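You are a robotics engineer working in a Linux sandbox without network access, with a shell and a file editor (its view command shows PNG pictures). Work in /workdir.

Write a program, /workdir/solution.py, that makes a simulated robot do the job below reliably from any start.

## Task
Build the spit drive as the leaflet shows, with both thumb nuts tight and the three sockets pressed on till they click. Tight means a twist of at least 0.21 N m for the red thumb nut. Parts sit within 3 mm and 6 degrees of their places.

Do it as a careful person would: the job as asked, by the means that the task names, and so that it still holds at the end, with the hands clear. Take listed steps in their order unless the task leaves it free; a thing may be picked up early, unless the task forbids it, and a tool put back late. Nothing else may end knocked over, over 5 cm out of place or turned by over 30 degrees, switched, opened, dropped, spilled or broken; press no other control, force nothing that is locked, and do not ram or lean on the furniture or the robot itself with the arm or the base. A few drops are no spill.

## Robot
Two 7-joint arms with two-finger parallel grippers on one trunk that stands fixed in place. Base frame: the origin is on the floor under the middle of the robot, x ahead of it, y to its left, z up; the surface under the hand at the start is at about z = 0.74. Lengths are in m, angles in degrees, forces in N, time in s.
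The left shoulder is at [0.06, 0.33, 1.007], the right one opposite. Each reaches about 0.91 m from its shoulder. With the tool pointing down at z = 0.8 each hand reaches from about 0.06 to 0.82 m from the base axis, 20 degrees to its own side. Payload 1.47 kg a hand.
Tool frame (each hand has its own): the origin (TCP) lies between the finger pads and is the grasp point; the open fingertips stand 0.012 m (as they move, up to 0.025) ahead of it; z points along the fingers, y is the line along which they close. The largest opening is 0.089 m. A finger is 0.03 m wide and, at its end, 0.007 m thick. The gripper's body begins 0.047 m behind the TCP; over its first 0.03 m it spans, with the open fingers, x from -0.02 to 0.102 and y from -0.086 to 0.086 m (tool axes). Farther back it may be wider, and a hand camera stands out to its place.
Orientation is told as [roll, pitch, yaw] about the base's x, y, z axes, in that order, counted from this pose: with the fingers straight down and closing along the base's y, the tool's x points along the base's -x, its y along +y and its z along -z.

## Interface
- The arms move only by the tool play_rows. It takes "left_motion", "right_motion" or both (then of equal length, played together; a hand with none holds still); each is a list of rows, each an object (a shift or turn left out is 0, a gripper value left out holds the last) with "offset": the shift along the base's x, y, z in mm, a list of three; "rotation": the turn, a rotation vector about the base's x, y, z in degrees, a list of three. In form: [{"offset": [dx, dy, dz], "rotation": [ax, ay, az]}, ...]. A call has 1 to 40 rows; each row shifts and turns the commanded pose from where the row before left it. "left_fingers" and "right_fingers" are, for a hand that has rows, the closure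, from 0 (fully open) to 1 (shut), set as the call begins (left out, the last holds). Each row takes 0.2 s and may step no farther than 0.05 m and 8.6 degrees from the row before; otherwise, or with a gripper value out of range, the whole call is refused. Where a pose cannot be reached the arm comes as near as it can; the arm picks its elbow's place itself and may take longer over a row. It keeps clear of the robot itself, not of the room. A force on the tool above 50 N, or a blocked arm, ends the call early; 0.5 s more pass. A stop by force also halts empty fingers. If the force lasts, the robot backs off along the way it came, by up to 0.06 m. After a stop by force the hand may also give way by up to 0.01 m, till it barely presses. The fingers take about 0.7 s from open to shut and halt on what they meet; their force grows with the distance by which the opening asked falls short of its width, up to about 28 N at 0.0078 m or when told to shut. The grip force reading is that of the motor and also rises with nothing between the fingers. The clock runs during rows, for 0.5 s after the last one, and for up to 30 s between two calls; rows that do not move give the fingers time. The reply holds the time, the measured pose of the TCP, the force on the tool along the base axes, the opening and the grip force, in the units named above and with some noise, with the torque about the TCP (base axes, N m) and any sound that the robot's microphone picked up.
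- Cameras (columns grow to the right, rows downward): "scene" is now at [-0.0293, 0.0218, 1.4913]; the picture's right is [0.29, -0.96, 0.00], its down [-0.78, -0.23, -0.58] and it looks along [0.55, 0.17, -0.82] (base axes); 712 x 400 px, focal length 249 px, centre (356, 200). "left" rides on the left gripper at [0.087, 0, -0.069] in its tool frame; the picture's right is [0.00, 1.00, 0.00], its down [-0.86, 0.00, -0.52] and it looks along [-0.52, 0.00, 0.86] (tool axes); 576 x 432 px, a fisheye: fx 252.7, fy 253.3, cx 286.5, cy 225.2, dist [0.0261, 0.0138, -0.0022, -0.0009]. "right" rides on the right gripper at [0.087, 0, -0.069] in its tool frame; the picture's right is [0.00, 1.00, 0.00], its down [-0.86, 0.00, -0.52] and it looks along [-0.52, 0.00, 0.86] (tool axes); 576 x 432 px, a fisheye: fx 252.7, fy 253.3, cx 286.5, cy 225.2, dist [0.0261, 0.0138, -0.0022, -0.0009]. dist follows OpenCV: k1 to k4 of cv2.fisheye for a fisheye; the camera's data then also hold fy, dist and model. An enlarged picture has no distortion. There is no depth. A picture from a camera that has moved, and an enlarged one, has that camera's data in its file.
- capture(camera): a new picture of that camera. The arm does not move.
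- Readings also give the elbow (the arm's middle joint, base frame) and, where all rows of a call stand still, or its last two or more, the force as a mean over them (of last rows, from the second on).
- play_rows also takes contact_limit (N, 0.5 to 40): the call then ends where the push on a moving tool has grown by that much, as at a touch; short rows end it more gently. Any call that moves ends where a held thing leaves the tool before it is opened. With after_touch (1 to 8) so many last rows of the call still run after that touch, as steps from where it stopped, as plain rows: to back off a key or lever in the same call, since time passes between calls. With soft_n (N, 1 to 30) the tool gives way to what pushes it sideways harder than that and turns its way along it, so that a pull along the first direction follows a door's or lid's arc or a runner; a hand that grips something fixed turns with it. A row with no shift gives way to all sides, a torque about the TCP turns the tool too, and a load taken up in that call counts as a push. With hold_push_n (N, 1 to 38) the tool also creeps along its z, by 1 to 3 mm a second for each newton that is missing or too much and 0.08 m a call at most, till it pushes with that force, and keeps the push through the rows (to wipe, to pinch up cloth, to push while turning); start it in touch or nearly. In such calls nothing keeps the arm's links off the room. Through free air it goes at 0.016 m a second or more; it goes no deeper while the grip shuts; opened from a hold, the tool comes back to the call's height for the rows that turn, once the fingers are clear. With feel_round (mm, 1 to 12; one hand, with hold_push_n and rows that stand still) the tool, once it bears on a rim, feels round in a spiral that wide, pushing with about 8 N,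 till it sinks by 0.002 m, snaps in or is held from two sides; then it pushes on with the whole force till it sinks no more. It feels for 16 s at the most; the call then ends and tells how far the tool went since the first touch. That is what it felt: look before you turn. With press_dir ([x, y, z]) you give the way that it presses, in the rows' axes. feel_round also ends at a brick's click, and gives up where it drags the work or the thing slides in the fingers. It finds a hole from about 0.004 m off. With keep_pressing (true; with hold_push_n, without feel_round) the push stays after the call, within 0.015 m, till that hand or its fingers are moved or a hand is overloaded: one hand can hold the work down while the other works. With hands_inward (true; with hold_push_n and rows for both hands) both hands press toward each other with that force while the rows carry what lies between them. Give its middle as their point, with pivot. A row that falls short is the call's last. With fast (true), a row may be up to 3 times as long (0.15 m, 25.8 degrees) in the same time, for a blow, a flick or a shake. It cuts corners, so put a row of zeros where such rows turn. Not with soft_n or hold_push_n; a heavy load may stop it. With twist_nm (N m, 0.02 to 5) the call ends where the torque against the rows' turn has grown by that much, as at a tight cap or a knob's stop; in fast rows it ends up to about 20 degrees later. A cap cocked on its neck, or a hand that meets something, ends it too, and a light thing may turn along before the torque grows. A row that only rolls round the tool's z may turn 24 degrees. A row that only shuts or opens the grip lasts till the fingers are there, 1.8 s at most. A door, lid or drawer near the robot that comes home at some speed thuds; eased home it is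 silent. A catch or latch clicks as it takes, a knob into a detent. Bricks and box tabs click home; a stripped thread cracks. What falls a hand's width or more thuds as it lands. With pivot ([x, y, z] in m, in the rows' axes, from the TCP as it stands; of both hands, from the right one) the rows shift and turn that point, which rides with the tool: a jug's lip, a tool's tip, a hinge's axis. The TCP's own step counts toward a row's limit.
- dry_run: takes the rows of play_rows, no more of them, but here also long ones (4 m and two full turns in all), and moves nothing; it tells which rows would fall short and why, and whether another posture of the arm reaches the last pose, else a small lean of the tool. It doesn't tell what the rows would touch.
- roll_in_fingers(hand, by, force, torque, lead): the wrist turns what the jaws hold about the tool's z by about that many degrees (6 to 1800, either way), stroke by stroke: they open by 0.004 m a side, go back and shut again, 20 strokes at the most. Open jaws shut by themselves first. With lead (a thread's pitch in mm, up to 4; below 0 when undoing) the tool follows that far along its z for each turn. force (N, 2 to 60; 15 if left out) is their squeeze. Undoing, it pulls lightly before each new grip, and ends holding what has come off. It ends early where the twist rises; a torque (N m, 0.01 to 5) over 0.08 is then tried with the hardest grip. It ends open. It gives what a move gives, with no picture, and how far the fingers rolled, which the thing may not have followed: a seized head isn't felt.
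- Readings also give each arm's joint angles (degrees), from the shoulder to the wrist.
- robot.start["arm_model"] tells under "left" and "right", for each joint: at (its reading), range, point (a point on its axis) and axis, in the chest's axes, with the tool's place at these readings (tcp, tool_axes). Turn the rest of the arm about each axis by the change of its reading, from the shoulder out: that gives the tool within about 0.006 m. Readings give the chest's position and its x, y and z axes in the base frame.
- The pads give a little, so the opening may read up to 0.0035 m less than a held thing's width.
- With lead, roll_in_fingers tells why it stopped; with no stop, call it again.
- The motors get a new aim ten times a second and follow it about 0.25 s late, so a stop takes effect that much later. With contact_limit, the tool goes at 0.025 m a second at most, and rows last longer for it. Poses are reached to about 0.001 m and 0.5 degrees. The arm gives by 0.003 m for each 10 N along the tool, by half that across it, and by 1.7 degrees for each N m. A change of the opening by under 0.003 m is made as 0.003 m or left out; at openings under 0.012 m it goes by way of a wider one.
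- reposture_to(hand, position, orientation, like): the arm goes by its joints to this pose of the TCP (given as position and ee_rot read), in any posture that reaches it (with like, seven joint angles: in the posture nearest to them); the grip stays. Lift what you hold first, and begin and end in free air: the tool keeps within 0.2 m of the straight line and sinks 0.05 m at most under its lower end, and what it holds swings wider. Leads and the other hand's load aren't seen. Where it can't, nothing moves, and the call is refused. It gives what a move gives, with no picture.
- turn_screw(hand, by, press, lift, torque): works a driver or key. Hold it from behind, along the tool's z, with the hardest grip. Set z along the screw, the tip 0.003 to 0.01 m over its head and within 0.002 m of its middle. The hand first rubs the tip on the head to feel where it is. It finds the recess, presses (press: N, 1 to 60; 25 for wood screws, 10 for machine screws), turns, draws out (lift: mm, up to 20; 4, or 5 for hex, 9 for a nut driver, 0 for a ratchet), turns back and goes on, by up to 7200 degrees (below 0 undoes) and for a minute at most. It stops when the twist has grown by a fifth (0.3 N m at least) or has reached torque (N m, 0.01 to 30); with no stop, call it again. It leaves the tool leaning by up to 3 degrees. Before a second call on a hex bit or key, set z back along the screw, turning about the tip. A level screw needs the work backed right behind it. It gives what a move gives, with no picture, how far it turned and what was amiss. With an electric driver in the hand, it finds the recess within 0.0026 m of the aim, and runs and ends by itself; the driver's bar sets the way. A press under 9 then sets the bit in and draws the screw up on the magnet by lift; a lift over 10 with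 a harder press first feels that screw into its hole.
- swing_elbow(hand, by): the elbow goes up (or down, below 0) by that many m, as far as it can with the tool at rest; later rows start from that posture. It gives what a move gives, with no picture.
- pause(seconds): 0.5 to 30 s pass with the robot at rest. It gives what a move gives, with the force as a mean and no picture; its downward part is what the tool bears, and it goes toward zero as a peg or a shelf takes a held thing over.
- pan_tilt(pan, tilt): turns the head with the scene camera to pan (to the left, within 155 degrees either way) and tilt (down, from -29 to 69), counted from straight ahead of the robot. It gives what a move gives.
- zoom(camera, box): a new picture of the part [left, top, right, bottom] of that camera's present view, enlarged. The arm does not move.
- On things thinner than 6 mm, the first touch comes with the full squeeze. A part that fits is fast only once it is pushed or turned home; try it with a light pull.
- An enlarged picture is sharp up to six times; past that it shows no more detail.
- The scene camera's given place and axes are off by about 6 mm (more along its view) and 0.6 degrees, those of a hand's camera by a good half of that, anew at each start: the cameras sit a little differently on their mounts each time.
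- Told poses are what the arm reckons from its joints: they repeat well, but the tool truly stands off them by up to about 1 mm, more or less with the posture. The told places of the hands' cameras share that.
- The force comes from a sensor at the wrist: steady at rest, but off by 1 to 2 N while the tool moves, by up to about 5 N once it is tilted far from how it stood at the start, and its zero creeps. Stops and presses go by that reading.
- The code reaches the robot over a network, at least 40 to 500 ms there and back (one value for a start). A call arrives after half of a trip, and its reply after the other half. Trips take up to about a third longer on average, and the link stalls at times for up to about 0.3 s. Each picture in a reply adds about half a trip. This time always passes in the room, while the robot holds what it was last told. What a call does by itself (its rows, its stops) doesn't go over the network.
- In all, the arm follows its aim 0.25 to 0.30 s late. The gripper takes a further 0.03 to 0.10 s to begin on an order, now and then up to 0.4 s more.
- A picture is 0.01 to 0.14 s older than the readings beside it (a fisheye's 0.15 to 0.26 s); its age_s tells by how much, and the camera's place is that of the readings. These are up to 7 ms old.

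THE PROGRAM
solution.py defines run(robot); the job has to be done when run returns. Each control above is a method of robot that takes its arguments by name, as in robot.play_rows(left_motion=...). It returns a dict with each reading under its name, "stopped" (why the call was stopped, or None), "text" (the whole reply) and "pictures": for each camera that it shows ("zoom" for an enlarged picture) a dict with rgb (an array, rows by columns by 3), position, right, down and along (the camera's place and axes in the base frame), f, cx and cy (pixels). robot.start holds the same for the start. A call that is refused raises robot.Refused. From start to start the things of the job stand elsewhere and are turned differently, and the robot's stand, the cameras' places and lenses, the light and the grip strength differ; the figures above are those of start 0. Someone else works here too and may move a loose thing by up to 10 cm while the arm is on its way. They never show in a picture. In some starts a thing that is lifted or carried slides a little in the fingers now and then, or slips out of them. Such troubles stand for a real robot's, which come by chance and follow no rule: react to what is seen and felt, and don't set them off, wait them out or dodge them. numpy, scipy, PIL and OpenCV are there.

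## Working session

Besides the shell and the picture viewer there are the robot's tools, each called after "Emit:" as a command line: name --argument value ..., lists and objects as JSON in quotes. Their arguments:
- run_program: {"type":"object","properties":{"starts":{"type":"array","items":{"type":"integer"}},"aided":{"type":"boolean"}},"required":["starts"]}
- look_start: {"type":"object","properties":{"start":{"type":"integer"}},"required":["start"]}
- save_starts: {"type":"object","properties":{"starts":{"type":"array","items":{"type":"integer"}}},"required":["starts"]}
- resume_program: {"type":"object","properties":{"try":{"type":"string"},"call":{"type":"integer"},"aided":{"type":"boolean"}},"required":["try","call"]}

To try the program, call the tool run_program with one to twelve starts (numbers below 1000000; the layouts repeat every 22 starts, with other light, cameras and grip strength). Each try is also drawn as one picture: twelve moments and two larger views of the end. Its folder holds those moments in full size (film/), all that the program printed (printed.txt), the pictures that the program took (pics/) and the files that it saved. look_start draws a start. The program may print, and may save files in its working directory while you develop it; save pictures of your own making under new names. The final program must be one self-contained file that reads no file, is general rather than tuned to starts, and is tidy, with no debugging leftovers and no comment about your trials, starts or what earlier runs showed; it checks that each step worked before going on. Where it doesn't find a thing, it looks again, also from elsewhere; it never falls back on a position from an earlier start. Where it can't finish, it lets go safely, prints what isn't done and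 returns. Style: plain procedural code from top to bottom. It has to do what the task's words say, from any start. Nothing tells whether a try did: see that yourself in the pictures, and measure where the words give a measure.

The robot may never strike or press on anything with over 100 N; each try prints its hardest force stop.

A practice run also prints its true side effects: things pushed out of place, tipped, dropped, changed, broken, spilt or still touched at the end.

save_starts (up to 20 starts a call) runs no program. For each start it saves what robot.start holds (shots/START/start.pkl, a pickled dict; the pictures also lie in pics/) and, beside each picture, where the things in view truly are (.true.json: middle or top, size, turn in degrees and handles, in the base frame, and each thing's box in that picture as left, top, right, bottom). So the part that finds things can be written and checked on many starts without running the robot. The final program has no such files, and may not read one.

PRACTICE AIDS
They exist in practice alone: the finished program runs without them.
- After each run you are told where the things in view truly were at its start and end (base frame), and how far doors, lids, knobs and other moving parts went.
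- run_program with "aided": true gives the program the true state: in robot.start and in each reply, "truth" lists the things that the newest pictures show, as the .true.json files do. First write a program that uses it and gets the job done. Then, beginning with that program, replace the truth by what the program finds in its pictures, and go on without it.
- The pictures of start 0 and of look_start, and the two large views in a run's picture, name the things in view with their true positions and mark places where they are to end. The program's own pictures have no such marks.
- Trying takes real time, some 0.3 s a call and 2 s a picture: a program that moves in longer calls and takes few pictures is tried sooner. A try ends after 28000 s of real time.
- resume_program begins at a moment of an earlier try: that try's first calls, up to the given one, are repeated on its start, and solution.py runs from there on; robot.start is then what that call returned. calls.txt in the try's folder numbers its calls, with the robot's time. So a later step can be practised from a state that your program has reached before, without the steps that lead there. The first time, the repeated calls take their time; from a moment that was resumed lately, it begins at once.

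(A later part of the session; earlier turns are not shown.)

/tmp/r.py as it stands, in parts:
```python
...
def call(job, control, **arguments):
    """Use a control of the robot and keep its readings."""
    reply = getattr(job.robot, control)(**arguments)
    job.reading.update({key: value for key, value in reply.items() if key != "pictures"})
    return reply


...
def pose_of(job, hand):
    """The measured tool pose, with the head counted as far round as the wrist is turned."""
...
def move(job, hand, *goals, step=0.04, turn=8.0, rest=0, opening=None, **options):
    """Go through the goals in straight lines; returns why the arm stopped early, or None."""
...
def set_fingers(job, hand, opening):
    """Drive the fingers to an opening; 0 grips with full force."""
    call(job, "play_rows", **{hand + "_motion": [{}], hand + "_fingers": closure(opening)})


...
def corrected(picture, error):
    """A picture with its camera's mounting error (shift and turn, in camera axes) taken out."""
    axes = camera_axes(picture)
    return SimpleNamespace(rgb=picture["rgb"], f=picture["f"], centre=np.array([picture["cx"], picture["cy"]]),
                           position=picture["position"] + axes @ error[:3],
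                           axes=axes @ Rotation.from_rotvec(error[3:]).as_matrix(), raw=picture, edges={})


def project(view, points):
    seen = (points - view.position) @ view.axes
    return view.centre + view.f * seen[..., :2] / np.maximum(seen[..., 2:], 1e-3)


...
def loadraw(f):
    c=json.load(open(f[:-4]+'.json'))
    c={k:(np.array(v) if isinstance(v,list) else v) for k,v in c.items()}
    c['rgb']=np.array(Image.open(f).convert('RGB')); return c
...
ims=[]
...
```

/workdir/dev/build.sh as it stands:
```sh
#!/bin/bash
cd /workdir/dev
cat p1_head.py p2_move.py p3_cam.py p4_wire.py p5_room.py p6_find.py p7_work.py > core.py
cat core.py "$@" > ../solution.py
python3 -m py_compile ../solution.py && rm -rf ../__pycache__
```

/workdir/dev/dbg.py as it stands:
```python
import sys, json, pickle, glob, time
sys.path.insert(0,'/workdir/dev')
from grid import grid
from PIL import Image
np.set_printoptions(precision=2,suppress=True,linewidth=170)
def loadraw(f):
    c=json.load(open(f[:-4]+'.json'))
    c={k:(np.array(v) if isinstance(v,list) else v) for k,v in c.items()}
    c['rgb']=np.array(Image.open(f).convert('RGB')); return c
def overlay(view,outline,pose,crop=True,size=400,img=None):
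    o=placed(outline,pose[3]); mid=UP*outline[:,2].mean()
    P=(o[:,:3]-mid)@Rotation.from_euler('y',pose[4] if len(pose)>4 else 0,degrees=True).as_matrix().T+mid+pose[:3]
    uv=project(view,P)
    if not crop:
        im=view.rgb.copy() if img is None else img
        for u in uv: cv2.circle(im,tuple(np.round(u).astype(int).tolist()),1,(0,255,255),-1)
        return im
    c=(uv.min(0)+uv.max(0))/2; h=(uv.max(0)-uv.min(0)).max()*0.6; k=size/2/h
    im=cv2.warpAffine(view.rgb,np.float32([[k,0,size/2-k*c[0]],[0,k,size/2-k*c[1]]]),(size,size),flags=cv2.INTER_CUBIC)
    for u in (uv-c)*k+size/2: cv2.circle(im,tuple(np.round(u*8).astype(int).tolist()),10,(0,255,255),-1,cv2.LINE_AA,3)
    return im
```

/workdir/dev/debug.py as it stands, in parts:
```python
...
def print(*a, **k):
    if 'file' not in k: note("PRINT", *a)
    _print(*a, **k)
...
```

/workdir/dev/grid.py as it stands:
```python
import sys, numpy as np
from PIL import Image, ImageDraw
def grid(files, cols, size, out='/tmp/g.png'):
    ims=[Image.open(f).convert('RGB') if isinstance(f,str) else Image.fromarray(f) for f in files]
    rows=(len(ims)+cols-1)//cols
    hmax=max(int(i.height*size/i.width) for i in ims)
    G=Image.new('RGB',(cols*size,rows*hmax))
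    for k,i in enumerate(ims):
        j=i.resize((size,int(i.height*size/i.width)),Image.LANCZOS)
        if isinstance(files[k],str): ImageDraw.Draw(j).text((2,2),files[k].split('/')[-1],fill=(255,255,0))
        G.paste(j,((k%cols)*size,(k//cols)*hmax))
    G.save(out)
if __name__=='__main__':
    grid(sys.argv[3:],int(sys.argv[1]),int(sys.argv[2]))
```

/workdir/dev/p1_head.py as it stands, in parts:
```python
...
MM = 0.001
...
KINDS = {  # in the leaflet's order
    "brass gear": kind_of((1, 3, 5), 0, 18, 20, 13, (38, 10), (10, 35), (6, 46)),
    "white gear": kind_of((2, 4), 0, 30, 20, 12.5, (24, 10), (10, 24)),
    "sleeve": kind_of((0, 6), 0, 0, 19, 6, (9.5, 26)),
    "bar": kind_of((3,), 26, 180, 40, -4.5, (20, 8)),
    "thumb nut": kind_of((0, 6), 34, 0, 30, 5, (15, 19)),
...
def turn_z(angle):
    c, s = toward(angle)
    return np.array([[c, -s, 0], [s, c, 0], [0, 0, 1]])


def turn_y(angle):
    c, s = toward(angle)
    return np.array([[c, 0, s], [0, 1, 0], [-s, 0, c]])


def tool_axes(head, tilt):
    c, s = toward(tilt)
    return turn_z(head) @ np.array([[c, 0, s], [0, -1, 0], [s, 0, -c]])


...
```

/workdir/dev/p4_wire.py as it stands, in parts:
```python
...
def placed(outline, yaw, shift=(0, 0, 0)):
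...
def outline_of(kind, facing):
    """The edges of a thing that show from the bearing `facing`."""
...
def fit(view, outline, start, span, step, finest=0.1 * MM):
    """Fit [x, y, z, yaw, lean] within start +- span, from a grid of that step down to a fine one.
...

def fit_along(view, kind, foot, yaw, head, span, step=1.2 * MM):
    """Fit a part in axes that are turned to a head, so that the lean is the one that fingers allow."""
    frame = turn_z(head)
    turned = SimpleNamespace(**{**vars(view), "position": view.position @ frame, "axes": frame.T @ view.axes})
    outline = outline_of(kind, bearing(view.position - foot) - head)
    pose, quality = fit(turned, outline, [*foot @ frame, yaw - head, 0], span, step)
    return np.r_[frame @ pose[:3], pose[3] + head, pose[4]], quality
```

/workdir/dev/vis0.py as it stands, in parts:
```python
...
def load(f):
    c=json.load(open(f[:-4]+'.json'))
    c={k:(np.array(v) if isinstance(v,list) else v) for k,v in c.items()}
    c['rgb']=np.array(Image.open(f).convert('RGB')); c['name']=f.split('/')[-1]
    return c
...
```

```bash
cd /workdir; ls runs/013*/pics | tr '\n' ' ' | cut -c1-600; python3 dev/grid.py 4 400 runs/013*/pics/{061,078,097,114,135,152,170,188,205,227,266,286}_zoom.png; grep -E "^#(9[0-9]|10[0-5]) " runs/013*/log.txt | cut -c1-170; python3 - <<'E'
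import pickle,numpy as np
V,S=pickle.load(open('/workdir/runs/013_start4/views.pkl','rb'))
for v in V:
    if v['held']:
        p=v['pose']; t=min((t for t in v['truth']),key=lambda t:np.linalg.norm(np.array(t['centre'])-p[:3]))
        print(v['n'],np.round(p,4),t['name'],t['centre'],t['yaw'],t['tilt'],t['foot_top_z'])
E
```

```text
000_left.json 000_left.png 000_right.json 000_right.png 000_scene.json 000_scene.png 005_scene.json 005_scene.png 006_zoom.json 006_zoom.png 009_scene.json 009_scene.png 010_zoom.json 010_zoom.png 012_scene.json 012_scene.png 013_zoom.json 013_zoom.png 016_zoom.json 016_zoom.png 018_zoom.json 018_zoom.png 021_zoom.json 021_zoom.png 023_zoom.json 023_zoom.png 026_zoom.json 026_zoom.png 028_zoom.json 028_zoom.png 031_zoom.json 031_zoom.png 035_zoom.json 035_zoom.png 037_zoom.json 037_zoom.png 040_zoom.json 040_zoom.png 042_zoom.json 042_zoom.png 045_zoom.json 045_zoom.png 047_zoom.json 047_zoom.
#90 172s    . play l 2 {'contact_limit': 5} [560.9 282.8 778.5 -12.8   0.1] F [0.3, 0.8, -0.2] w 0.03 J [ 18  24 -12 121   8  36 -13] 
#91 173s    . play l 1 {'contact_limit': 5} [561.8 283.2 778.2 -12.8   0.1] F [0.1, 0.7, 0.2] w 0.03 J [ 18  24 -12 121   8  36 -13] 
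#92 174s    . play l 1 {'contact_limit': 5} [560.6 283.6 778.1 -12.8   0.1] F [0.1, 0.6, 0.1] w 0.03 J [ 18  24 -12 121   8  36 -13] 
#93 175s    . play l 1 {'contact_limit': 5} [561.8 283.3 778.2 -12.8   0.1] F [0.1, 0.5, -0.2] w 0.03 J [ 18  24 -12 121   8  36 -13] 
#94 177s    . play l 1 {'left_fingers': 1.0} [561.7 283.  778.3 -12.8  -0.2] F [-0.1, 0.1, 0.1] w 0.02 J [ 18  24 -13 120   8  37 -13] 
#95 179s    . play l 7 {} [561.6 282.9 909.9 -12.7  -0.4] F [0.3, 0.5, -3.3] w 0.02 J [ 18  10 -14 114   3  56 -10] 
#96 182s    . play l 10 {} [475.7  46.6 909.  -71.6   0.1] F [0.4, 0.5, -3.9] w 0.02 J [ 31  10   3 115  -1  55 -37] 
#97 182s grip brass gear [ 4.468  0.3   -8.696] 1.02 -10.18 0.26
#98 184s    . play l 1 {} [476.1  47.  910.1 -72.1   0.1] F [0.2, 0.3, -3.5] w 0.02 J [ 31  10   3 115   0  56 -38] 
#99 187s    . play l 2 {'contact_limit': 5} [476.2  46.  851.5 -72.   -0.2] F [0.2, 0.4, -3.1] w 0.02 J [ 35  15  -1 118   0  47 -38] 
#100 188s    . play l 1 {'contact_limit': 5} [476.4  46.2 851.  -72.   -0.2] F [0.0, 0.8, -3.5] w 0.02 J [ 35  15  -1 118   0  47 -38] ["stopped in row 1 (left hand): the
#100 188s touch 22.70
#101 190s    . play l 5 {'hold_push_n': 8, 'soft_n': 1} [477.3  44.9 850.6 -71.6  -0.2] F [0.1, 0.1, 3.8] w 0.02 J [ 35  15  -1 118   0  47 -37] 
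#101 190s soft 22.30
#102 195s    . play l 5 {'hold_push_n': 8, 'feel_round': 4} [475.3  45.4 829.6 -72.1   0. ] F [0.6, 0.6, -2.3] w 0.02 J [ 35  17   0 120   0  43 -38] ['stopped in row 5 (
#102 195s feel 1.30
#103 197s    . play l 1 {'left_fingers': 0.66} [475.5  45.3 829.8 -72.1   0. ] F [0.3, 0.5, 0.2] w 0.03 J [ 35  17   0 120   0  43 -38] 
#104 198s    . play l 5 {} [475.2  44.7 909.8 -72.2   0. ] F [0.6, 0.7, 0.1] w 0.03 J [ 34  10   0 115   0  55 -38] 
#105 198s seat brass gear [-0.375 -0.825  0.5  ] 0.99 0.81
#105 198s == move_part white gear 0
61 [  0.4755   0.2736   0.9095 -59.6003  -0.1   ] large brass gear [0.475, 0.275, 0.894] -18.0 0 [0.871, 0.918]
78 [  0.476    0.1589   0.9099 -71.6005   0.3   ] large brass gear [0.475, 0.16, 0.894] -179.0 0 [0.871, 0.918]
97 [ 4.75700e-01  4.66000e-02  9.09000e-01 -7.15995e+01  1.00000e-01] large brass gear [0.475, 0.05, 0.892] 19.0 17 [0.859, 0.925]
114 [  0.4761   0.2165   0.9098 -15.0005   0.3   ] small white gear [0.475, 0.217, 0.884] -15.0 0 [0.872, 0.897]
135 [  0.477    0.1028   0.9104 -40.0003  -0.2   ] small white gear [0.476, 0.103, 0.885] 163.0 0 [0.873, 0.897]
152 [  0.473    0.344    0.9102 -72.      -0.    ] spacer sleeve [0.475, 0.337, 0.892] -66.0 0 [0.879, 0.905]
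170 [ 4.754e-01 -1.840e-02  9.096e-01 -8.980e+01  4.200e+00] spacer sleeve [0.475, -0.019, 0.89] -168.0 0 [0.877, 0.903]
188 [  0.4767   0.1602   0.91   -89.8997  -0.2   ] blue bearing bar [0.476, 0.161, 0.895] -90.0 0 [0.89, 0.9]
205 [ 0.4824  0.338   0.9098  0.3    -8.2   ] red thumb nut [0.475, 0.338, 0.887] -96.0 1 [0.878, 0.897]
227 [ 4.759e-01 -1.720e-02  9.095e-01  3.620e+01  0.000e+00] red thumb nut [0.475, -0.018, 0.89] 32.0 0 [0.88, 0.899]
266 [ 0.4749  0.2732  0.9098 17.9003 -0.1   ] black spit socket [0.475, 0.273, 0.892] -177.0 0 [0.876, 0.908]
286 [  0.4756   0.1601   0.9096 -11.8003  -0.2   ] black spit socket [0.475, 0.16, 0.893] -89.0 0 [0.877, 0.909]
306 [  0.4757   0.0476   0.9085 -35.7002  -0.1   ] black spit socket [0.476, 0.047, 0.891] 180.0 0 [0.875, 0.907]Traceback (most recent call last):
  File "/workdir/dev/grid.py", line 14, in <module>
    grid(sys.argv[3:],int(sys.argv[1]),int(sys.argv[2]))
    ~~~~^^^^^^^^^^^^^^^^^^^^^^^^^^^^^^^^^^^^^^^^^^^^^^^^
  File "/workdir/dev/grid.py", line 4, in grid
    ims=[Image.open(f).convert('RGB') if isinstance(f,str) else Image.fromarray(f) for f in files]
         ~~~~~~~~~~^^^
    fp = builtins.open(filename, "rb")
FileNotFoundError: [Errno 2] No such file or directory: 'runs/013*/pics/061_zoom.png'
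```

View /tmp/g.png

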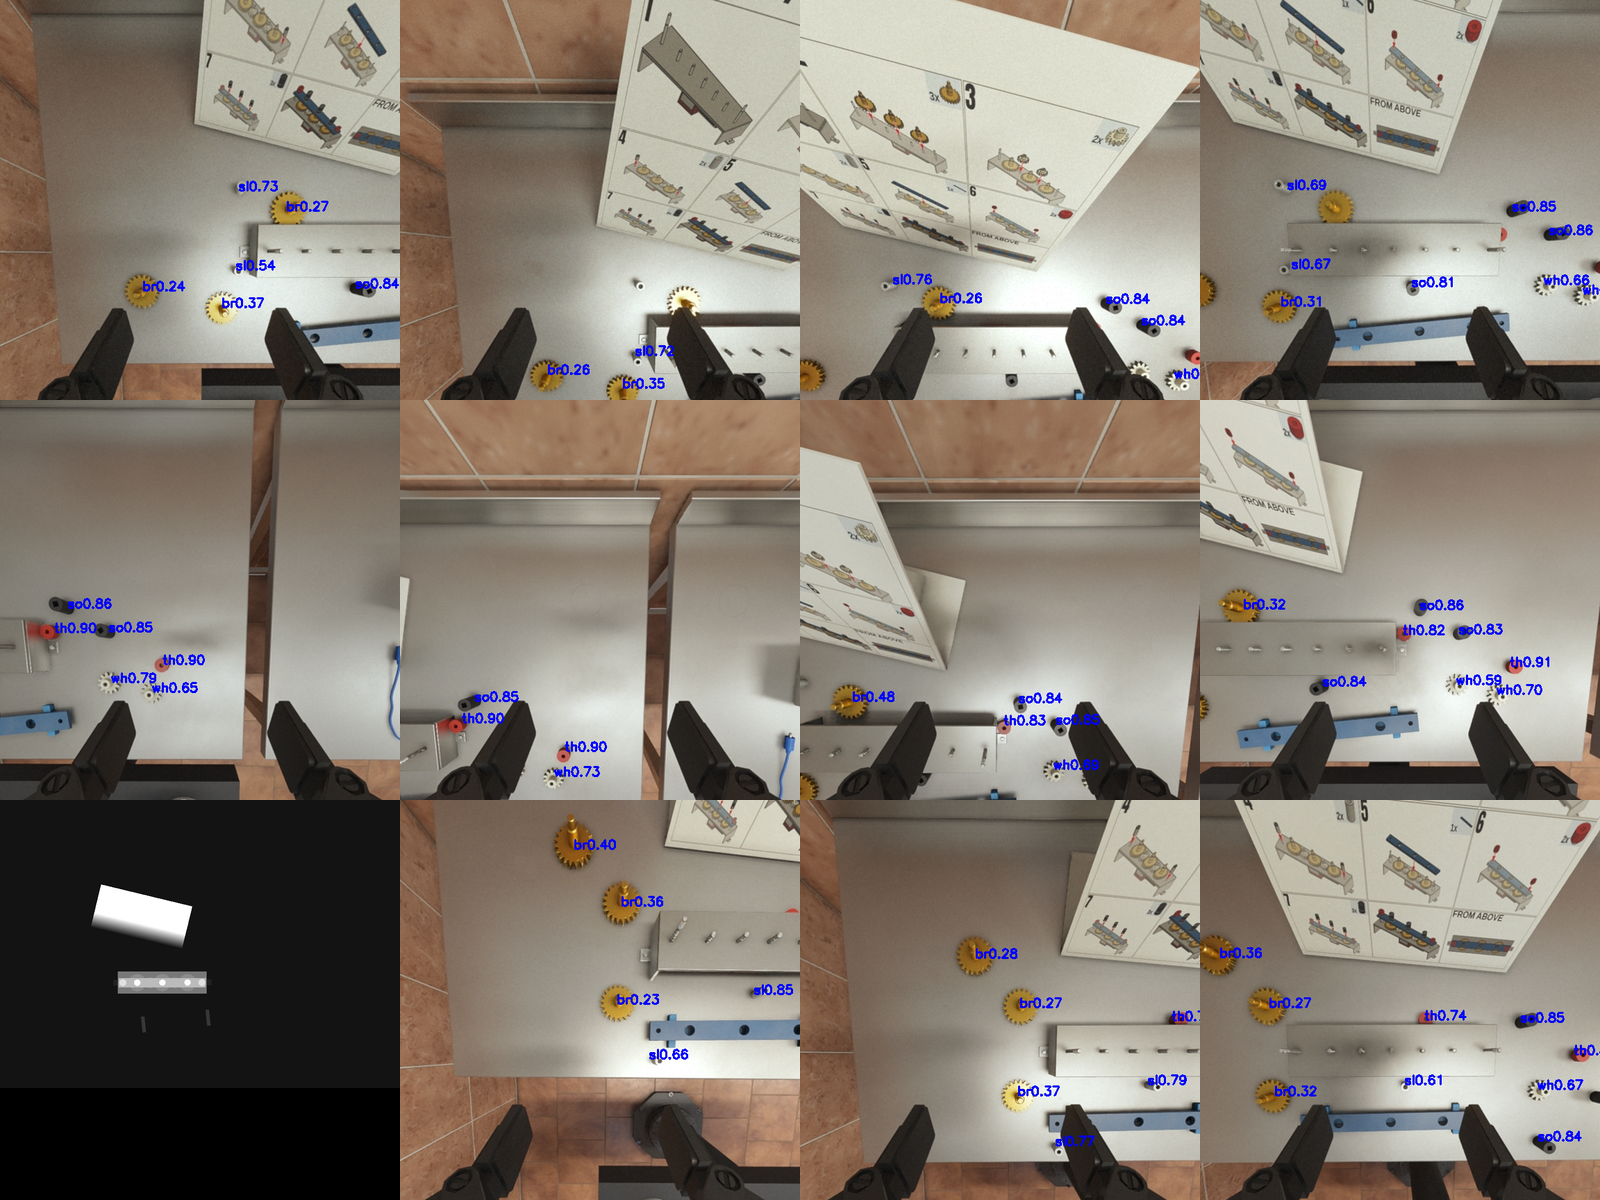

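```bash
cd /workdir; cat >> dev/dbg.py <<'E'
def loadrun(run):
    d=glob.glob(f'/workdir/runs/{run}*')[0]; V,S=pickle.load(open(d+'/views.pkl','rb'))
    F=sorted(glob.glob(d+'/pics/*_zoom.png'),key=lambda f:int(f.split('/')[-1].split('_')[0])); assert len(F)>=len(V),(len(F),len(V))
    F=F[len(F)-len(V):]
    for v,f in zip(V,F): v['file']=f
    return {v['n']:v for v in V},S
def viewof(v): return corrected(loadraw(v['file']),v['error'])
E
cat > dev/off.sh <<'E'
#!/bin/bash
cd /workdir; cat dev/core.py dev/dbg.py $1 > /tmp/r.py; shift; python3 /tmp/r.py "$@"
E
chmod +x dev/off.sh; cat > /tmp/t4.py <<'E'
V,S=loadrun(sys.argv[1])
grid([V[int(n)]['file'] for n in sys.argv[2:]],min(4,len(sys.argv)-2),400)
E
cp /tmp/t4.py dev/show.py; dev/off.sh dev/show.py 013 61 78 97 114 135 152 170 188 205 227 266 286
```

```text
(no output)
```

View /tmp/g.png

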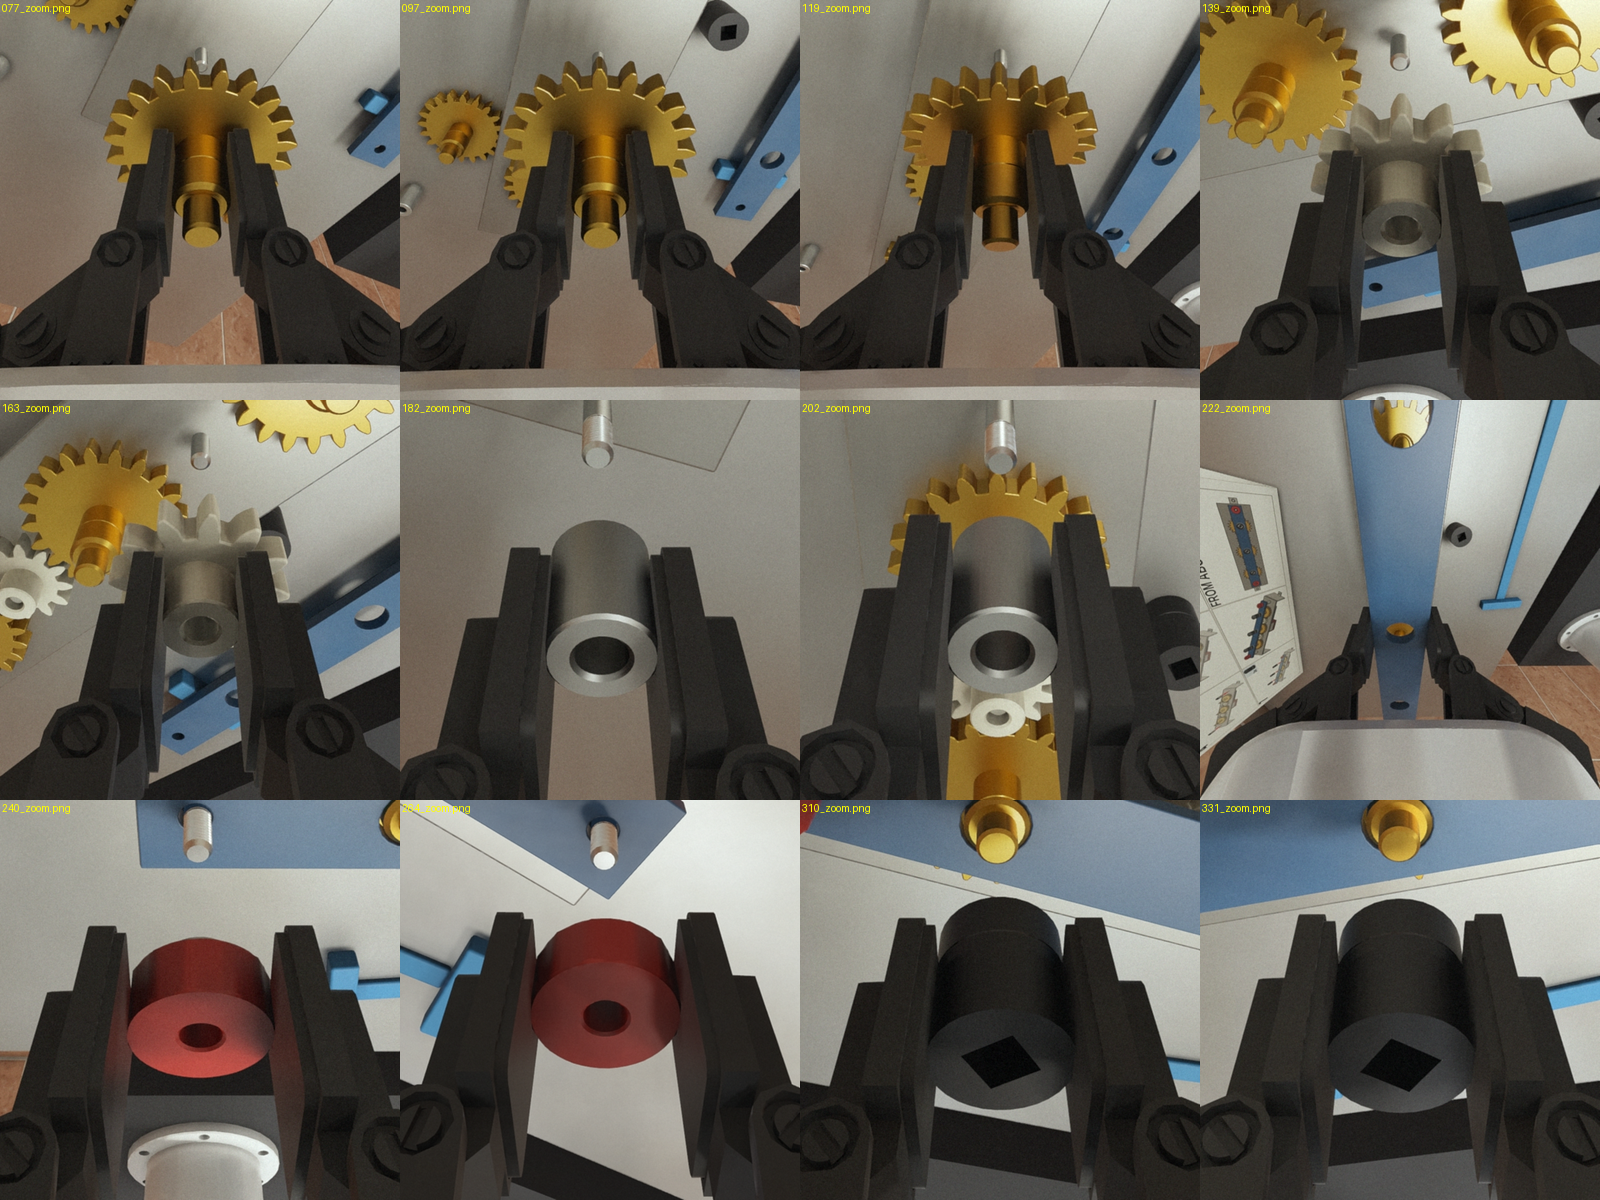

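```bash
cd /workdir; python3 - <<'E'
s=open('dev/p4_wire.py').read()
a=s.index("def fit_along(")
s=s[:a]+'''def fit_held(view, kind, foot, yaw, head, span):
    """Fit a part between the fingers, in axes that are turned to the head: it can only lean about y."""
    frame = turn_z(head)
    turned = SimpleNamespace(**{**vars(view), "position": view.position @ frame, "axes": frame.T @ view.axes})
    outline = placed(outline_of(kind, 0), yaw - head)
    if "gear" in kind:
        ahead, aside = outline[:, 0], abs(outline[:, 1])
        outline = outline[(outline[:, 6] == 0) | (ahead > 0.003 + 0.4 * (KINDS[kind].radius - aside))]
    pose, quality = fit(turned, outline, [*foot @ frame, 0, 0], span, (1.5 if kind == "bar" else 0.9) * MM)
    return frame @ pose[:3], pose[3] + yaw, pose[4], quality


'''
open('dev/p4_wire.py','w').write(s)
E
dev/build.sh debug.py; cat > /tmp/t5.py <<'E'
V,S=loadrun('013'); ims=[]
for n,v in V.items():
    h=v['held']
    if not h: continue
    view=viewof(v); p=v['pose']; foot=p[:3]+tool_axes(*p[3:])@h['offset']; t=time.time()
    span=[0.012,0.0005,0.012,0,12 if h['kind']=='bar' else 30]
    f,yaw,lean,q=fit_held(view,h['kind'],foot,p[3]+h['yaw'],p[3],span)
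    print(n,h['kind'],(f-foot)@turn_z(p[3])/MM,round(yaw-p[3]-h['yaw'],1),round(lean,1),round(q,2),round(time.time()-t,1))
    outline = placed(outline_of(h['kind'], 0), yaw - p[3])
    if "gear" in h['kind']:
        ahead, aside = outline[:, 0], abs(outline[:, 1])
        outline = outline[(outline[:, 6] == 0) | (ahead > 0.003 + 0.4 * (KINDS[h['kind']].radius - aside))]
    P=outline[:,:3]@turn_y(lean).T@turn_z(p[3]).T+f; im=view.rgb.copy()
    for u in project(view,P): cv2.circle(im,tuple(np.round(u).astype(int).tolist()),2,(0,255,255),-1)
    ims.append(im)
grid(ims[1:13],4,400)
E
dev/off.sh /tmp/t5.py
```

```text
61 brass gear [1.11 0.17 0.51] -0.0 -0.4 0.81 0.4
78 brass gear [0.38 0.11 0.56] 0.0 -0.4 0.81 0.3
97 brass gear [5.34 0.62 0.19] -0.0 -16.6 0.61 0.3
114 white gear [-0.12 -0.22  0.28] 0.0 0.2 0.56 0.3
135 white gear [ 1.18 -0.28  1.64] 0.0 -1.4 0.48 0.3
152 sleeve [-1.21 -0.17 -0.84] 0.0 1.5 0.85 0.3
170 sleeve [-0.98  0.23 -1.07] 0.0 0.9 0.81 0.3
188 bar [-0.06  0.   -0.47] 0.0 0.4 0.71 0.4
205 thumb nut [ 1.07 -0.68  1.07] 0.0 0.0 0.89 0.2
227 thumb nut [ 0.58 -0.68  1.13] 0.0 -0.8 0.89 0.2
266 socket [-0.57 -0.51 -0.95] 0.0 0.7 0.75 0.3
286 socket [-0.7  -0.39 -0.05] 0.0 0.9 0.78 0.3
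306 socket [ 0.06 -0.11 -0.06] 0.0 0.5 0.81 0.3
```

View /tmp/g.png

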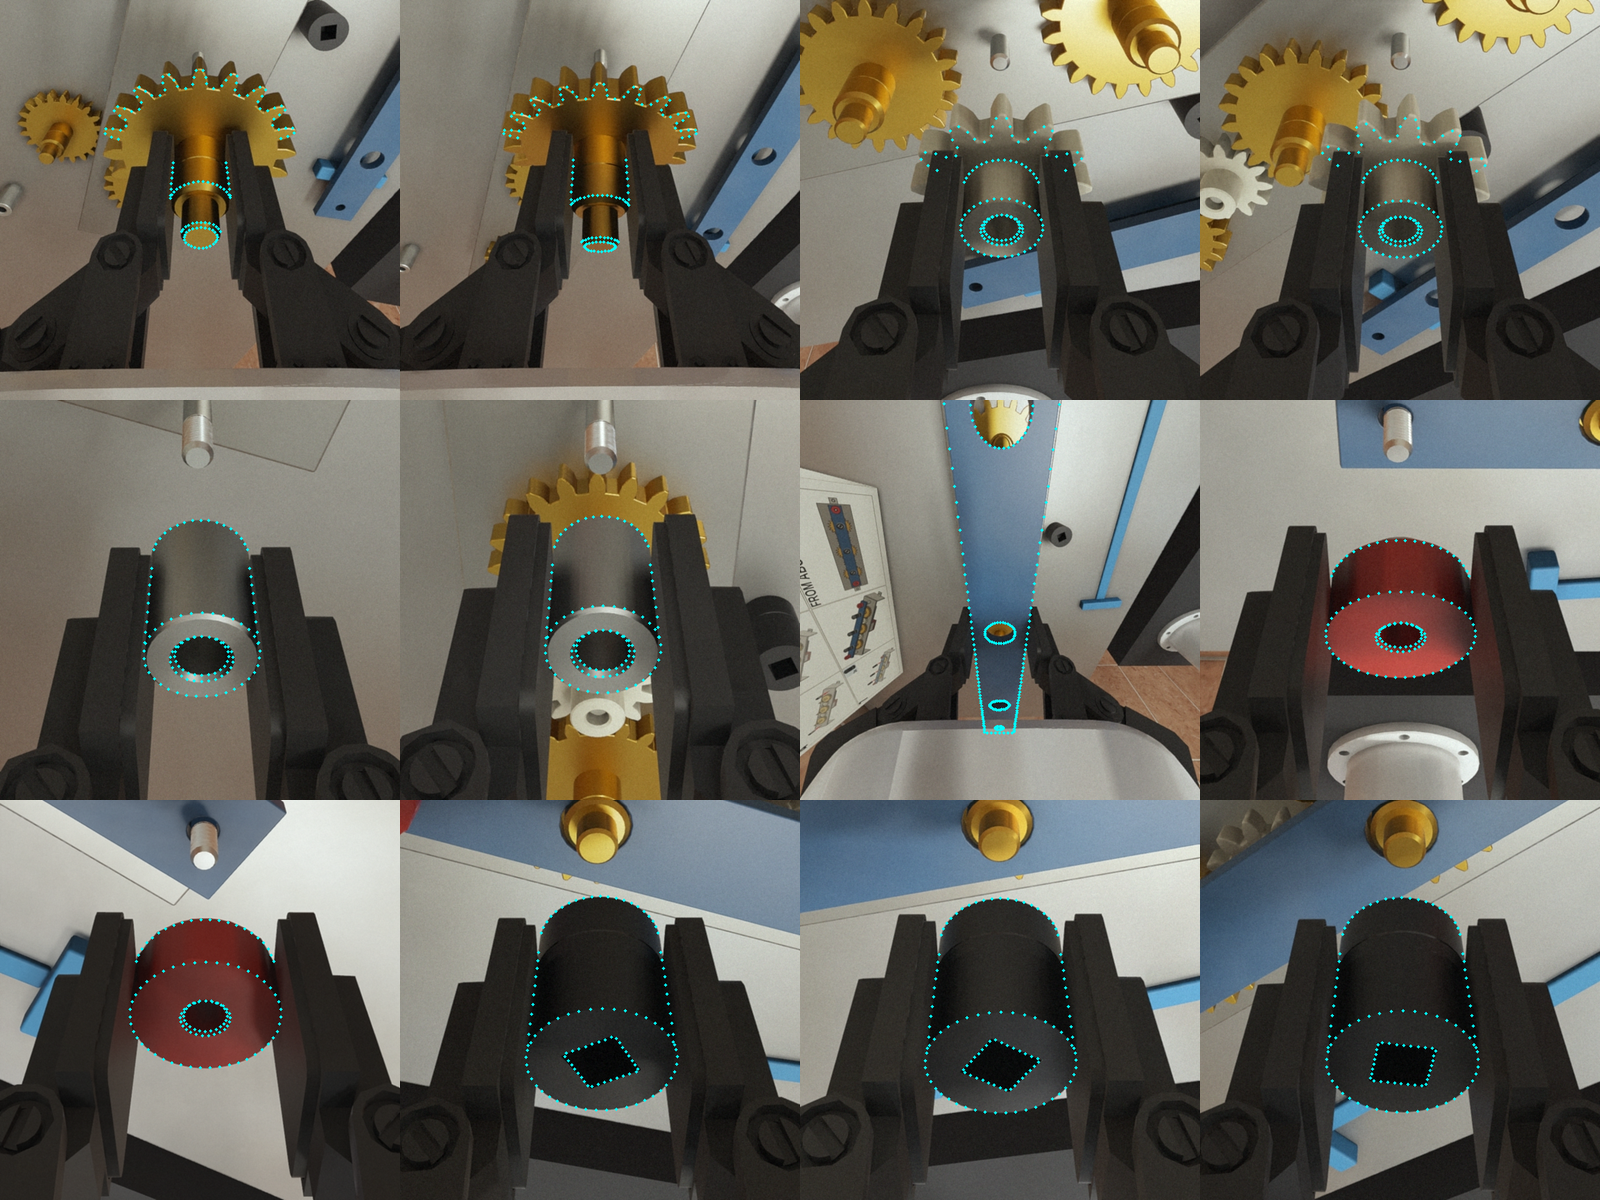

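```bash
cd /workdir; sed -n 240,246p runs/013*/calls.txt; cat > dev/x_nut.py <<'E'

def run(robot):
    job = SimpleNamespace(robot=robot, reading=dict(robot.start), shoulder={'left':np.array([.06,.33,1.007]),'right':np.array([.06,-.33,1.007])})
    h='right'
    def show(tag,r):
        print(tag, round(pose_of(job,h)[3],1), r[h+'_moment'], r[h+'_force'], r[h+'_opening'], r[h+'_finger_force'], [l for l in r['text'].split('\n') if l.startswith(('heard','stopped'))])
    def nut():
        r=robot.capture(camera='right'); print('   nut', [(t['yaw'],t['centre']) for t in r['truth'] if 'nut' in t['name'] and t['centre'][1]<0.1])
    print(list(robot.start)[-8:])
    p=pose_of(job,h); p[3]=60; move(job,h,p); nut()
    set_fingers(job,h,0)
    def turn(a,n=1,**o):
        r=call(job,'play_rows',right_motion=[{'rotation':[0,0,a]}]*n+[{}]*3,**o); show(f'turn {a*n}',r)
    turn(0); nut()
    for k in range(8): turn(-1)
    nut()
    for k in range(4): turn(-3)
    nut()
    for k in range(8): turn(1)
    nut()
    for k in range(10): turn(3)
    nut()
    turn(-2,30,twist_nm=0.25); nut()
E
dev/build.sh dev/../x_nut.py 2>&1; dev/build.sh x_nut.py
```

```text
240 433.4 s play_rows
241 496.2 s roll_in_fingers
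242 556.5 s roll_in_fingers
243 599.9 s roll_in_fingers
244 601.5 s play_rows
245 601.8 s zoom
246 606.9 s play_rows
cat: dev/../x_nut.py: No such file or directory
```

Emit:
resume_program --try "013_start4" --call 243 --aided true

```text
start 4: the program ran to its end; ended at 661 s after 41 calls; force stops 0; side effects: sd nut1 is still touched; picture: runs/014_start4/film.png
truly, at the start (base frame, m): large brass gear middle [0.561, 0.283, 0.763], turned 77.0 degrees; large brass gear middle [0.389, 0.593, 0.763], turned 26.0 degrees; large brass gear middle [0.351, 0.418, 0.763], turned -159.0 degrees; small white gear middle [0.376, -0.261, 0.752], turned 159.0 degrees; spacer sleeve middle [0.602, 0.386, 0.753], turned -79.0 degrees; small white gear middle [0.399, -0.171, 0.752], turned -48.0 degrees; spacer sleeve middle [0.435, 0.388, 0.753], turned -98.0 degrees; blue bearing bar middle [0.301, 0.108, 0.758], turned -84.0 degrees; red thumb nut middle [0.507, -0.056, 0.749], turned 174.0 degrees; red thumb nut middle [0.438, -0.288, 0.749], turned 2.0 degrees; black spit socket middle [0.508, -0.173, 0.756], turned 168.0 degrees; black spit socket middle [0.395, 0.123, 0.756], turned 162.0 degrees; black spit socket middle [0.558, -0.089, 0.756], turned -121.0 degrees; bar rest middle [0.301, 0.108, 0.747], turned -84.0 degrees
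truly, at the end (base frame, m): large brass gear middle [0.475, 0.047, 0.813], turned 19.0 degrees; large brass gear middle [0.475, 0.273, 0.813], turned -18.0 degrees; large brass gear middle [0.475, 0.16, 0.813], turned -180.0 degrees; small white gear middle [0.475, 0.104, 0.802], turned 163.0 degrees; spacer sleeve middle [0.475, -0.018, 0.803], turned -165.0 degrees; small white gear middle [0.475, 0.217, 0.802], turned -15.0 degrees; spacer sleeve middle [0.475, 0.338, 0.803], turned -66.0 degrees; blue bearing bar middle [0.475, 0.161, 0.82], turned -90.0 degrees; red thumb nut middle [0.475, 0.338, 0.841], turned -97.0 degrees; red thumb nut middle [0.475, -0.018, 0.833], turned 48.0 degrees; black spit socket middle [0.508, -0.173, 0.756], turned 168.0 degrees; black spit socket middle [0.395, 0.123, 0.756], turned 162.0 degrees; black spit socket middle [0.558, -0.089, 0.756], turned -121.0 degrees; bar rest middle [0.301, 0.108, 0.747], turned -84.0 degrees; leaflet middle [0.772, 0.251, 0.873], turned -104.0 degrees
d', 'strokes', 'truth', 'pictures', 'arm_model']
   nut [(33.0, [0.475, -0.018, 0.833])]
turn 0 59.8 [-0.03, 0.05, 0.0] [3.3, 0.2, 0.2] 0.0299 27.9 []
   nut [(33.0, [0.475, -0.018, 0.833])]
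turn -1 59.7 [0.13, 0.12, 0.16] [4.4, 0.6, -0.1] 0.0299 28.5 []
turn -1 58.5 [0.15, 0.15, 0.21] [1.2, -0.5, 0.5] 0.0299 27.6 []
turn -1 57.1 [-0.02, -0.01, 0.13] [2.8, 0.7, 0.6] 0.0296 27.9 []
turn -1 56.3 [-0.1, 0.05, 0.08] [2.3, -2.1, 0.5] 0.0296 27.6 []
turn -1 55.5 [0.07, 0.08, 0.2] [1.2, -0.3, 0.4] 0.0296 28.4 []
turn -1 54.2 [-0.07, -0.04, 0.07] [0.3, -0.3, 0.3] 0.0296 27.4 []
turn -1 53.4 [-0.07, 0.03, 0.09] [0.7, 0.2, 0.2] 0.0296 27.9 []
turn -1 52.2 [-0.09, 0.02, 0.04] [0.4, 0.3, 0.1] 0.0292 27.8 []
   nut [(33.0, [0.475, -0.018, 0.833])]
turn -3 49.7 [-0.04, -0.1, 0.31] [1.4, 0.9, 0.1] 0.0292 27.7 []
turn -3 46.4 [-0.24, -0.09, 0.11] [1.6, -2.0, 0.5] 0.0292 28.1 []
turn -3 43.8 [-0.14, -0.07, 0.37] [2.0, -1.5, 0.3] 0.0292 27.8 []
turn -3 40.5 [0.05, 0.06, 0.13] [3.4, -0.9, 0.2] 0.0296 28.0 []
   nut [(32.0, [0.475, -0.018, 0.833])]
turn 1 40.7 [0.15, 0.11, -0.08] [2.1, -3.2, 0.7] 0.0296 28.3 []
turn 1 41.7 [-0.19, 0.01, -0.17] [2.1, -2.5, 0.8] 0.0296 28.2 []
turn 1 42.8 [-0.06, -0.01, -0.13] [2.0, -2.6, 0.6] 0.0292 27.5 []
turn 1 43.8 [0.05, 0.11, 0.16] [2.5, -2.4, 0.7] 0.0292 28.0 []
turn 1 44.7 [-0.25, -0.1, -0.16] [2.3, -3.3, 0.6] 0.0292 27.9 []
turn 1 45.5 [0.05, 0.13, 0.03] [1.9, -3.1, 0.8] 0.0292 27.7 []
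turn 1 46.5 [0.2, 0.15, -0.05] [2.8, -2.6, 0.5] 0.0292 27.5 []
turn 1 47.4 [0.05, 0.11, -0.36] [0.4, -4.7, 1.5] 0.0287 27.8 []
   nut [(33.0, [0.475, -0.018, 0.833])]
turn 3 50.2 [-0.13, -0.1, -0.32] [1.9, -3.0, 0.2] 0.0292 28.0 []
turn 3 53.4 [-0.11, 0.11, -0.39] [0.4, -3.4, 1.2] 0.0292 28.2 []
turn 3 56.3 [-0.02, 0.16, -0.18] [-1.6, -3.9, 2.6] 0.0292 27.7 []
turn 3 59.5 [-0.17, 0.12, -0.22] [0.9, -3.2, 0.9] 0.0292 27.7 []
turn 3 62.8 [0.11, 0.09, -0.16] [0.4, -4.5, 1.4] 0.0292 27.2 []
turn 3 65.7 [0.11, 0.08, -0.05] [-0.4, -4.2, 1.6] 0.0292 27.9 []
turn 3 68.8 [0.02, 0.22, -0.01] [1.1, -4.0, 2.0] 0.0292 27.9 []
turn 3 71.8 [-0.11, -0.35, 0.01] [0.5, -3.9, 1.2] 0.0292 27.6 []
turn 3 74.7 [0.04, 0.08, 0.0] [2.3, -3.6, 0.7] 0.0292 27.9 []
turn 3 77.7 [0.0, 0.13, 0.02] [2.6, -2.6, 0.3] 0.0292 27.6 []
   nut [(61.0, [0.475, -0.018, 0.833])]
turn -60 64.4 [-0.12, 0.08, -0.11] [2.0, -0.9, 0.5] 0.0292 27.6 ['stopped in row 8 (right hand): the torque grew by the amount asked; the commanded pose is now the measured one']
   nut [(48.0, [0.475, -0.018, 0.833])]
```

```bash
cd /workdir; cat runs/014*/printed.txt | cut -c1-200
```

```text
['chest position', 'chest axes', 'head pan, tilt', 'fingers rolled', 'strokes', 'truth', 'pictures', 'arm_model']
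   nut [(33.0, [0.475, -0.018, 0.833])]
turn 0 59.8 [-0.03, 0.05, 0.0] [3.3, 0.2, 0.2] 0.0299 27.9 []
   nut [(33.0, [0.475, -0.018, 0.833])]
turn -1 59.7 [0.13, 0.12, 0.16] [4.4, 0.6, -0.1] 0.0299 28.5 []
turn -1 58.5 [0.15, 0.15, 0.21] [1.2, -0.5, 0.5] 0.0299 27.6 []
turn -1 57.1 [-0.02, -0.01, 0.13] [2.8, 0.7, 0.6] 0.0296 27.9 []
turn -1 56.3 [-0.1, 0.05, 0.08] [2.3, -2.1, 0.5] 0.0296 27.6 []
turn -1 55.5 [0.07, 0.08, 0.2] [1.2, -0.3, 0.4] 0.0296 28.4 []
turn -1 54.2 [-0.07, -0.04, 0.07] [0.3, -0.3, 0.3] 0.0296 27.4 []
turn -1 53.4 [-0.07, 0.03, 0.09] [0.7, 0.2, 0.2] 0.0296 27.9 []
turn -1 52.2 [-0.09, 0.02, 0.04] [0.4, 0.3, 0.1] 0.0292 27.8 []
   nut [(33.0, [0.475, -0.018, 0.833])]
turn -3 49.7 [-0.04, -0.1, 0.31] [1.4, 0.9, 0.1] 0.0292 27.7 []
turn -3 46.4 [-0.24, -0.09, 0.11] [1.6, -2.0, 0.5] 0.0292 28.1 []
turn -3 43.8 [-0.14, -0.07, 0.37] [2.0, -1.5, 0.3] 0.0292 27.8 []
turn -3 40.5 [0.05, 0.06, 0.13] [3.4, -0.9, 0.2] 0.0296 28.0 []
   nut [(32.0, [0.475, -0.018, 0.833])]
turn 1 40.7 [0.15, 0.11, -0.08] [2.1, -3.2, 0.7] 0.0296 28.3 []
turn 1 41.7 [-0.19, 0.01, -0.17] [2.1, -2.5, 0.8] 0.0296 28.2 []
turn 1 42.8 [-0.06, -0.01, -0.13] [2.0, -2.6, 0.6] 0.0292 27.5 []
turn 1 43.8 [0.05, 0.11, 0.16] [2.5, -2.4, 0.7] 0.0292 28.0 []
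turn 1 44.7 [-0.25, -0.1, -0.16] [2.3, -3.3, 0.6] 0.0292 27.9 []
turn 1 45.5 [0.05, 0.13, 0.03] [1.9, -3.1, 0.8] 0.0292 27.7 []
turn 1 46.5 [0.2, 0.15, -0.05] [2.8, -2.6, 0.5] 0.0292 27.5 []
turn 1 47.4 [0.05, 0.11, -0.36] [0.4, -4.7, 1.5] 0.0287 27.8 []
   nut [(33.0, [0.475, -0.018, 0.833])]
turn 3 50.2 [-0.13, -0.1, -0.32] [1.9, -3.0, 0.2] 0.0292 28.0 []
turn 3 53.4 [-0.11, 0.11, -0.39] [0.4, -3.4, 1.2] 0.0292 28.2 []
turn 3 56.3 [-0.02, 0.16, -0.18] [-1.6, -3.9, 2.6] 0.0292 27.7 []
turn 3 59.5 [-0.17, 0.12, -0.22] [0.9, -3.2, 0.9] 0.0292 27.7 []
turn 3 62.8 [0.11, 0.09, -0.16] [0.4, -4.5, 1.4] 0.0292 27.2 []
turn 3 65.7 [0.11, 0.08, -0.05] [-0.4, -4.2, 1.6] 0.0292 27.9 []
turn 3 68.8 [0.02, 0.22, -0.01] [1.1, -4.0, 2.0] 0.0292 27.9 []
turn 3 71.8 [-0.11, -0.35, 0.01] [0.5, -3.9, 1.2] 0.0292 27.6 []
turn 3 74.7 [0.04, 0.08, 0.0] [2.3, -3.6, 0.7] 0.0292 27.9 []
turn 3 77.7 [0.0, 0.13, 0.02] [2.6, -2.6, 0.3] 0.0292 27.6 []
   nut [(61.0, [0.475, -0.018, 0.833])]
turn -60 64.4 [-0.12, 0.08, -0.11] [2.0, -0.9, 0.5] 0.0292 27.6 ['stopped in row 8 (right hand): the torque grew by the amount asked; the commanded pose is now the measured one']
   nut [(48.0, [0.475, -0.018, 0.833])]
```

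```bash
cd /workdir
cat > dev/x_nut.py <<'E'

def run(robot):
    job = SimpleNamespace(robot=robot, reading=dict(robot.start), shoulder={'left':np.array([.06,.33,1.007]),'right':np.array([.06,-.33,1.007])})
    def nut(r): return [(t['yaw'],t['centre']) for t in r['truth'] if 'nut' in t['name'] and t['centre'][1]<0.1]
    for T in (0.3,0.35,0.35,0.4,0.4,0.5,0.6,0.8,1.0,1.5):
        t=job.reading['clock']
        r=call(job,'roll_in_fingers',hand='right',by=360,force=15,torque=T,lead=1.25)
        L=r['text'].split('\n'); i=[k for k,l in enumerate(L) if l.startswith('head pan')][0]
        print(T,round(r['clock']-t),[l for l in L if l.startswith('heard')],L[i+1:],nut(robot.capture(camera='right')))
E
dev/build.sh x_nut.py
```

```text
(no output)
```

Emit:
resume_program --try "013_start4" --call 243 --aided true

```text
start 4: the program ran to its end; ended at 822 s after 20 calls; force stops 0; side effects: none; picture: runs/015_start4/film.png
truly, at the start (base frame, m): large brass gear middle [0.561, 0.283, 0.763], turned 77.0 degrees; large brass gear middle [0.389, 0.593, 0.763], turned 26.0 degrees; large brass gear middle [0.351, 0.418, 0.763], turned -159.0 degrees; small white gear middle [0.376, -0.261, 0.752], turned 159.0 degrees; spacer sleeve middle [0.602, 0.386, 0.753], turned -79.0 degrees; small white gear middle [0.399, -0.171, 0.752], turned -48.0 degrees; spacer sleeve middle [0.435, 0.388, 0.753], turned -98.0 degrees; blue bearing bar middle [0.301, 0.108, 0.758], turned -84.0 degrees; red thumb nut middle [0.507, -0.056, 0.749], turned 174.0 degrees; red thumb nut middle [0.438, -0.288, 0.749], turned 2.0 degrees; black spit socket middle [0.508, -0.173, 0.756], turned 168.0 degrees; black spit socket middle [0.395, 0.123,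 0.756], turned 162.0 degrees; black spit socket middle [0.558, -0.089, 0.756], turned -121.0 degrees; bar rest middle [0.301, 0.108, 0.747], turned -84.0 degrees
truly, at the end (base frame, m): large brass gear middle [0.475, 0.047, 0.813], turned 19.0 degrees; large brass gear middle [0.475, 0.273, 0.813], turned -18.0 degrees; large brass gear middle [0.475, 0.16, 0.813], turned -180.0 degrees; small white gear middle [0.475, 0.104, 0.802], turned 163.0 degrees; spacer sleeve middle [0.475, -0.018, 0.803], turned -165.0 degrees; small white gear middle [0.475, 0.217, 0.802], turned -15.0 degrees; spacer sleeve middle [0.475, 0.338, 0.803], turned -66.0 degrees; blue bearing bar middle [0.476, 0.161, 0.82], turned -90.0 degrees; red thumb nut middle [0.475, 0.338, 0.841], turned -97.0 degrees; red thumb nut middle [0.475, -0.018, 0.833], turned 22.0 degrees; black spit socket middle [0.508, -0.173, 0.756], turned 168.0 degrees; black spit socket middle [0.395, 0.123, 0.756], turned 162.0 degrees; black spit socket middle [0.558, -0.089, 0.756], turned -121.0 degrees; bar rest middle [0.301, 0.108, 0.747], turned -84.0 degrees; leaflet middle [0.772, 0.251, 0.873], turned -104.0 degrees
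0.3 12 [] ['fingers rolled: 1.0', 'strokes: 2', 'stopped: the twist at the wrist rose to the torque asked for'] [(33.0, [0.475, -0.018, 0.833])]
0.35 12 [] ['fingers rolled: 1.0', 'strokes: 2', 'stopped: the twist at the wrist rose to the torque asked for'] [(32.0, [0.475, -0.018, 0.833])]
0.35 14 [] ['fingers rolled: 30.0', 'strokes: 2', 'stopped: the twist at the wrist rose to the torque asked for'] [(31.0, [0.475, -0.018, 0.833])]
0.4 13 [] ['fingers rolled: 21.0', 'strokes: 2', 'stopped: the twist at the wrist rose to the torque asked for'] [(31.0, [0.475, -0.018, 0.833])]
0.4 12 [] ['fingers rolled: 1.0', 'strokes: 2', 'stopped: the twist at the wrist rose to the torque asked for'] [(31.0, [0.475, -0.018, 0.833])]
0.5 32 [] ['fingers rolled: 360.0', 'strokes: 4'] [(28.0, [0.475, -0.018, 0.833])]
0.6 38 [] ['fingers rolled: 320.0', 'strokes: 4', 'stopped: the twist at the wrist rose to the torque asked for'] [(27.0, [0.475, -0.018, 0.833])]
0.8 30 [] ['fingers rolled: 360.0', 'strokes: 3'] [(25.0, [0.475, -0.018, 0.833])]
1.0 29 [] ['fingers rolled: 360.0', 'strokes: 3'] [(24.0, [0.475, -0.018, 0.833])]
1.5 28 [] ['fingers rolled: 360.0', 'strokes: 3'] [(22.0, [0.475, -0.018, 0.833])]
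```

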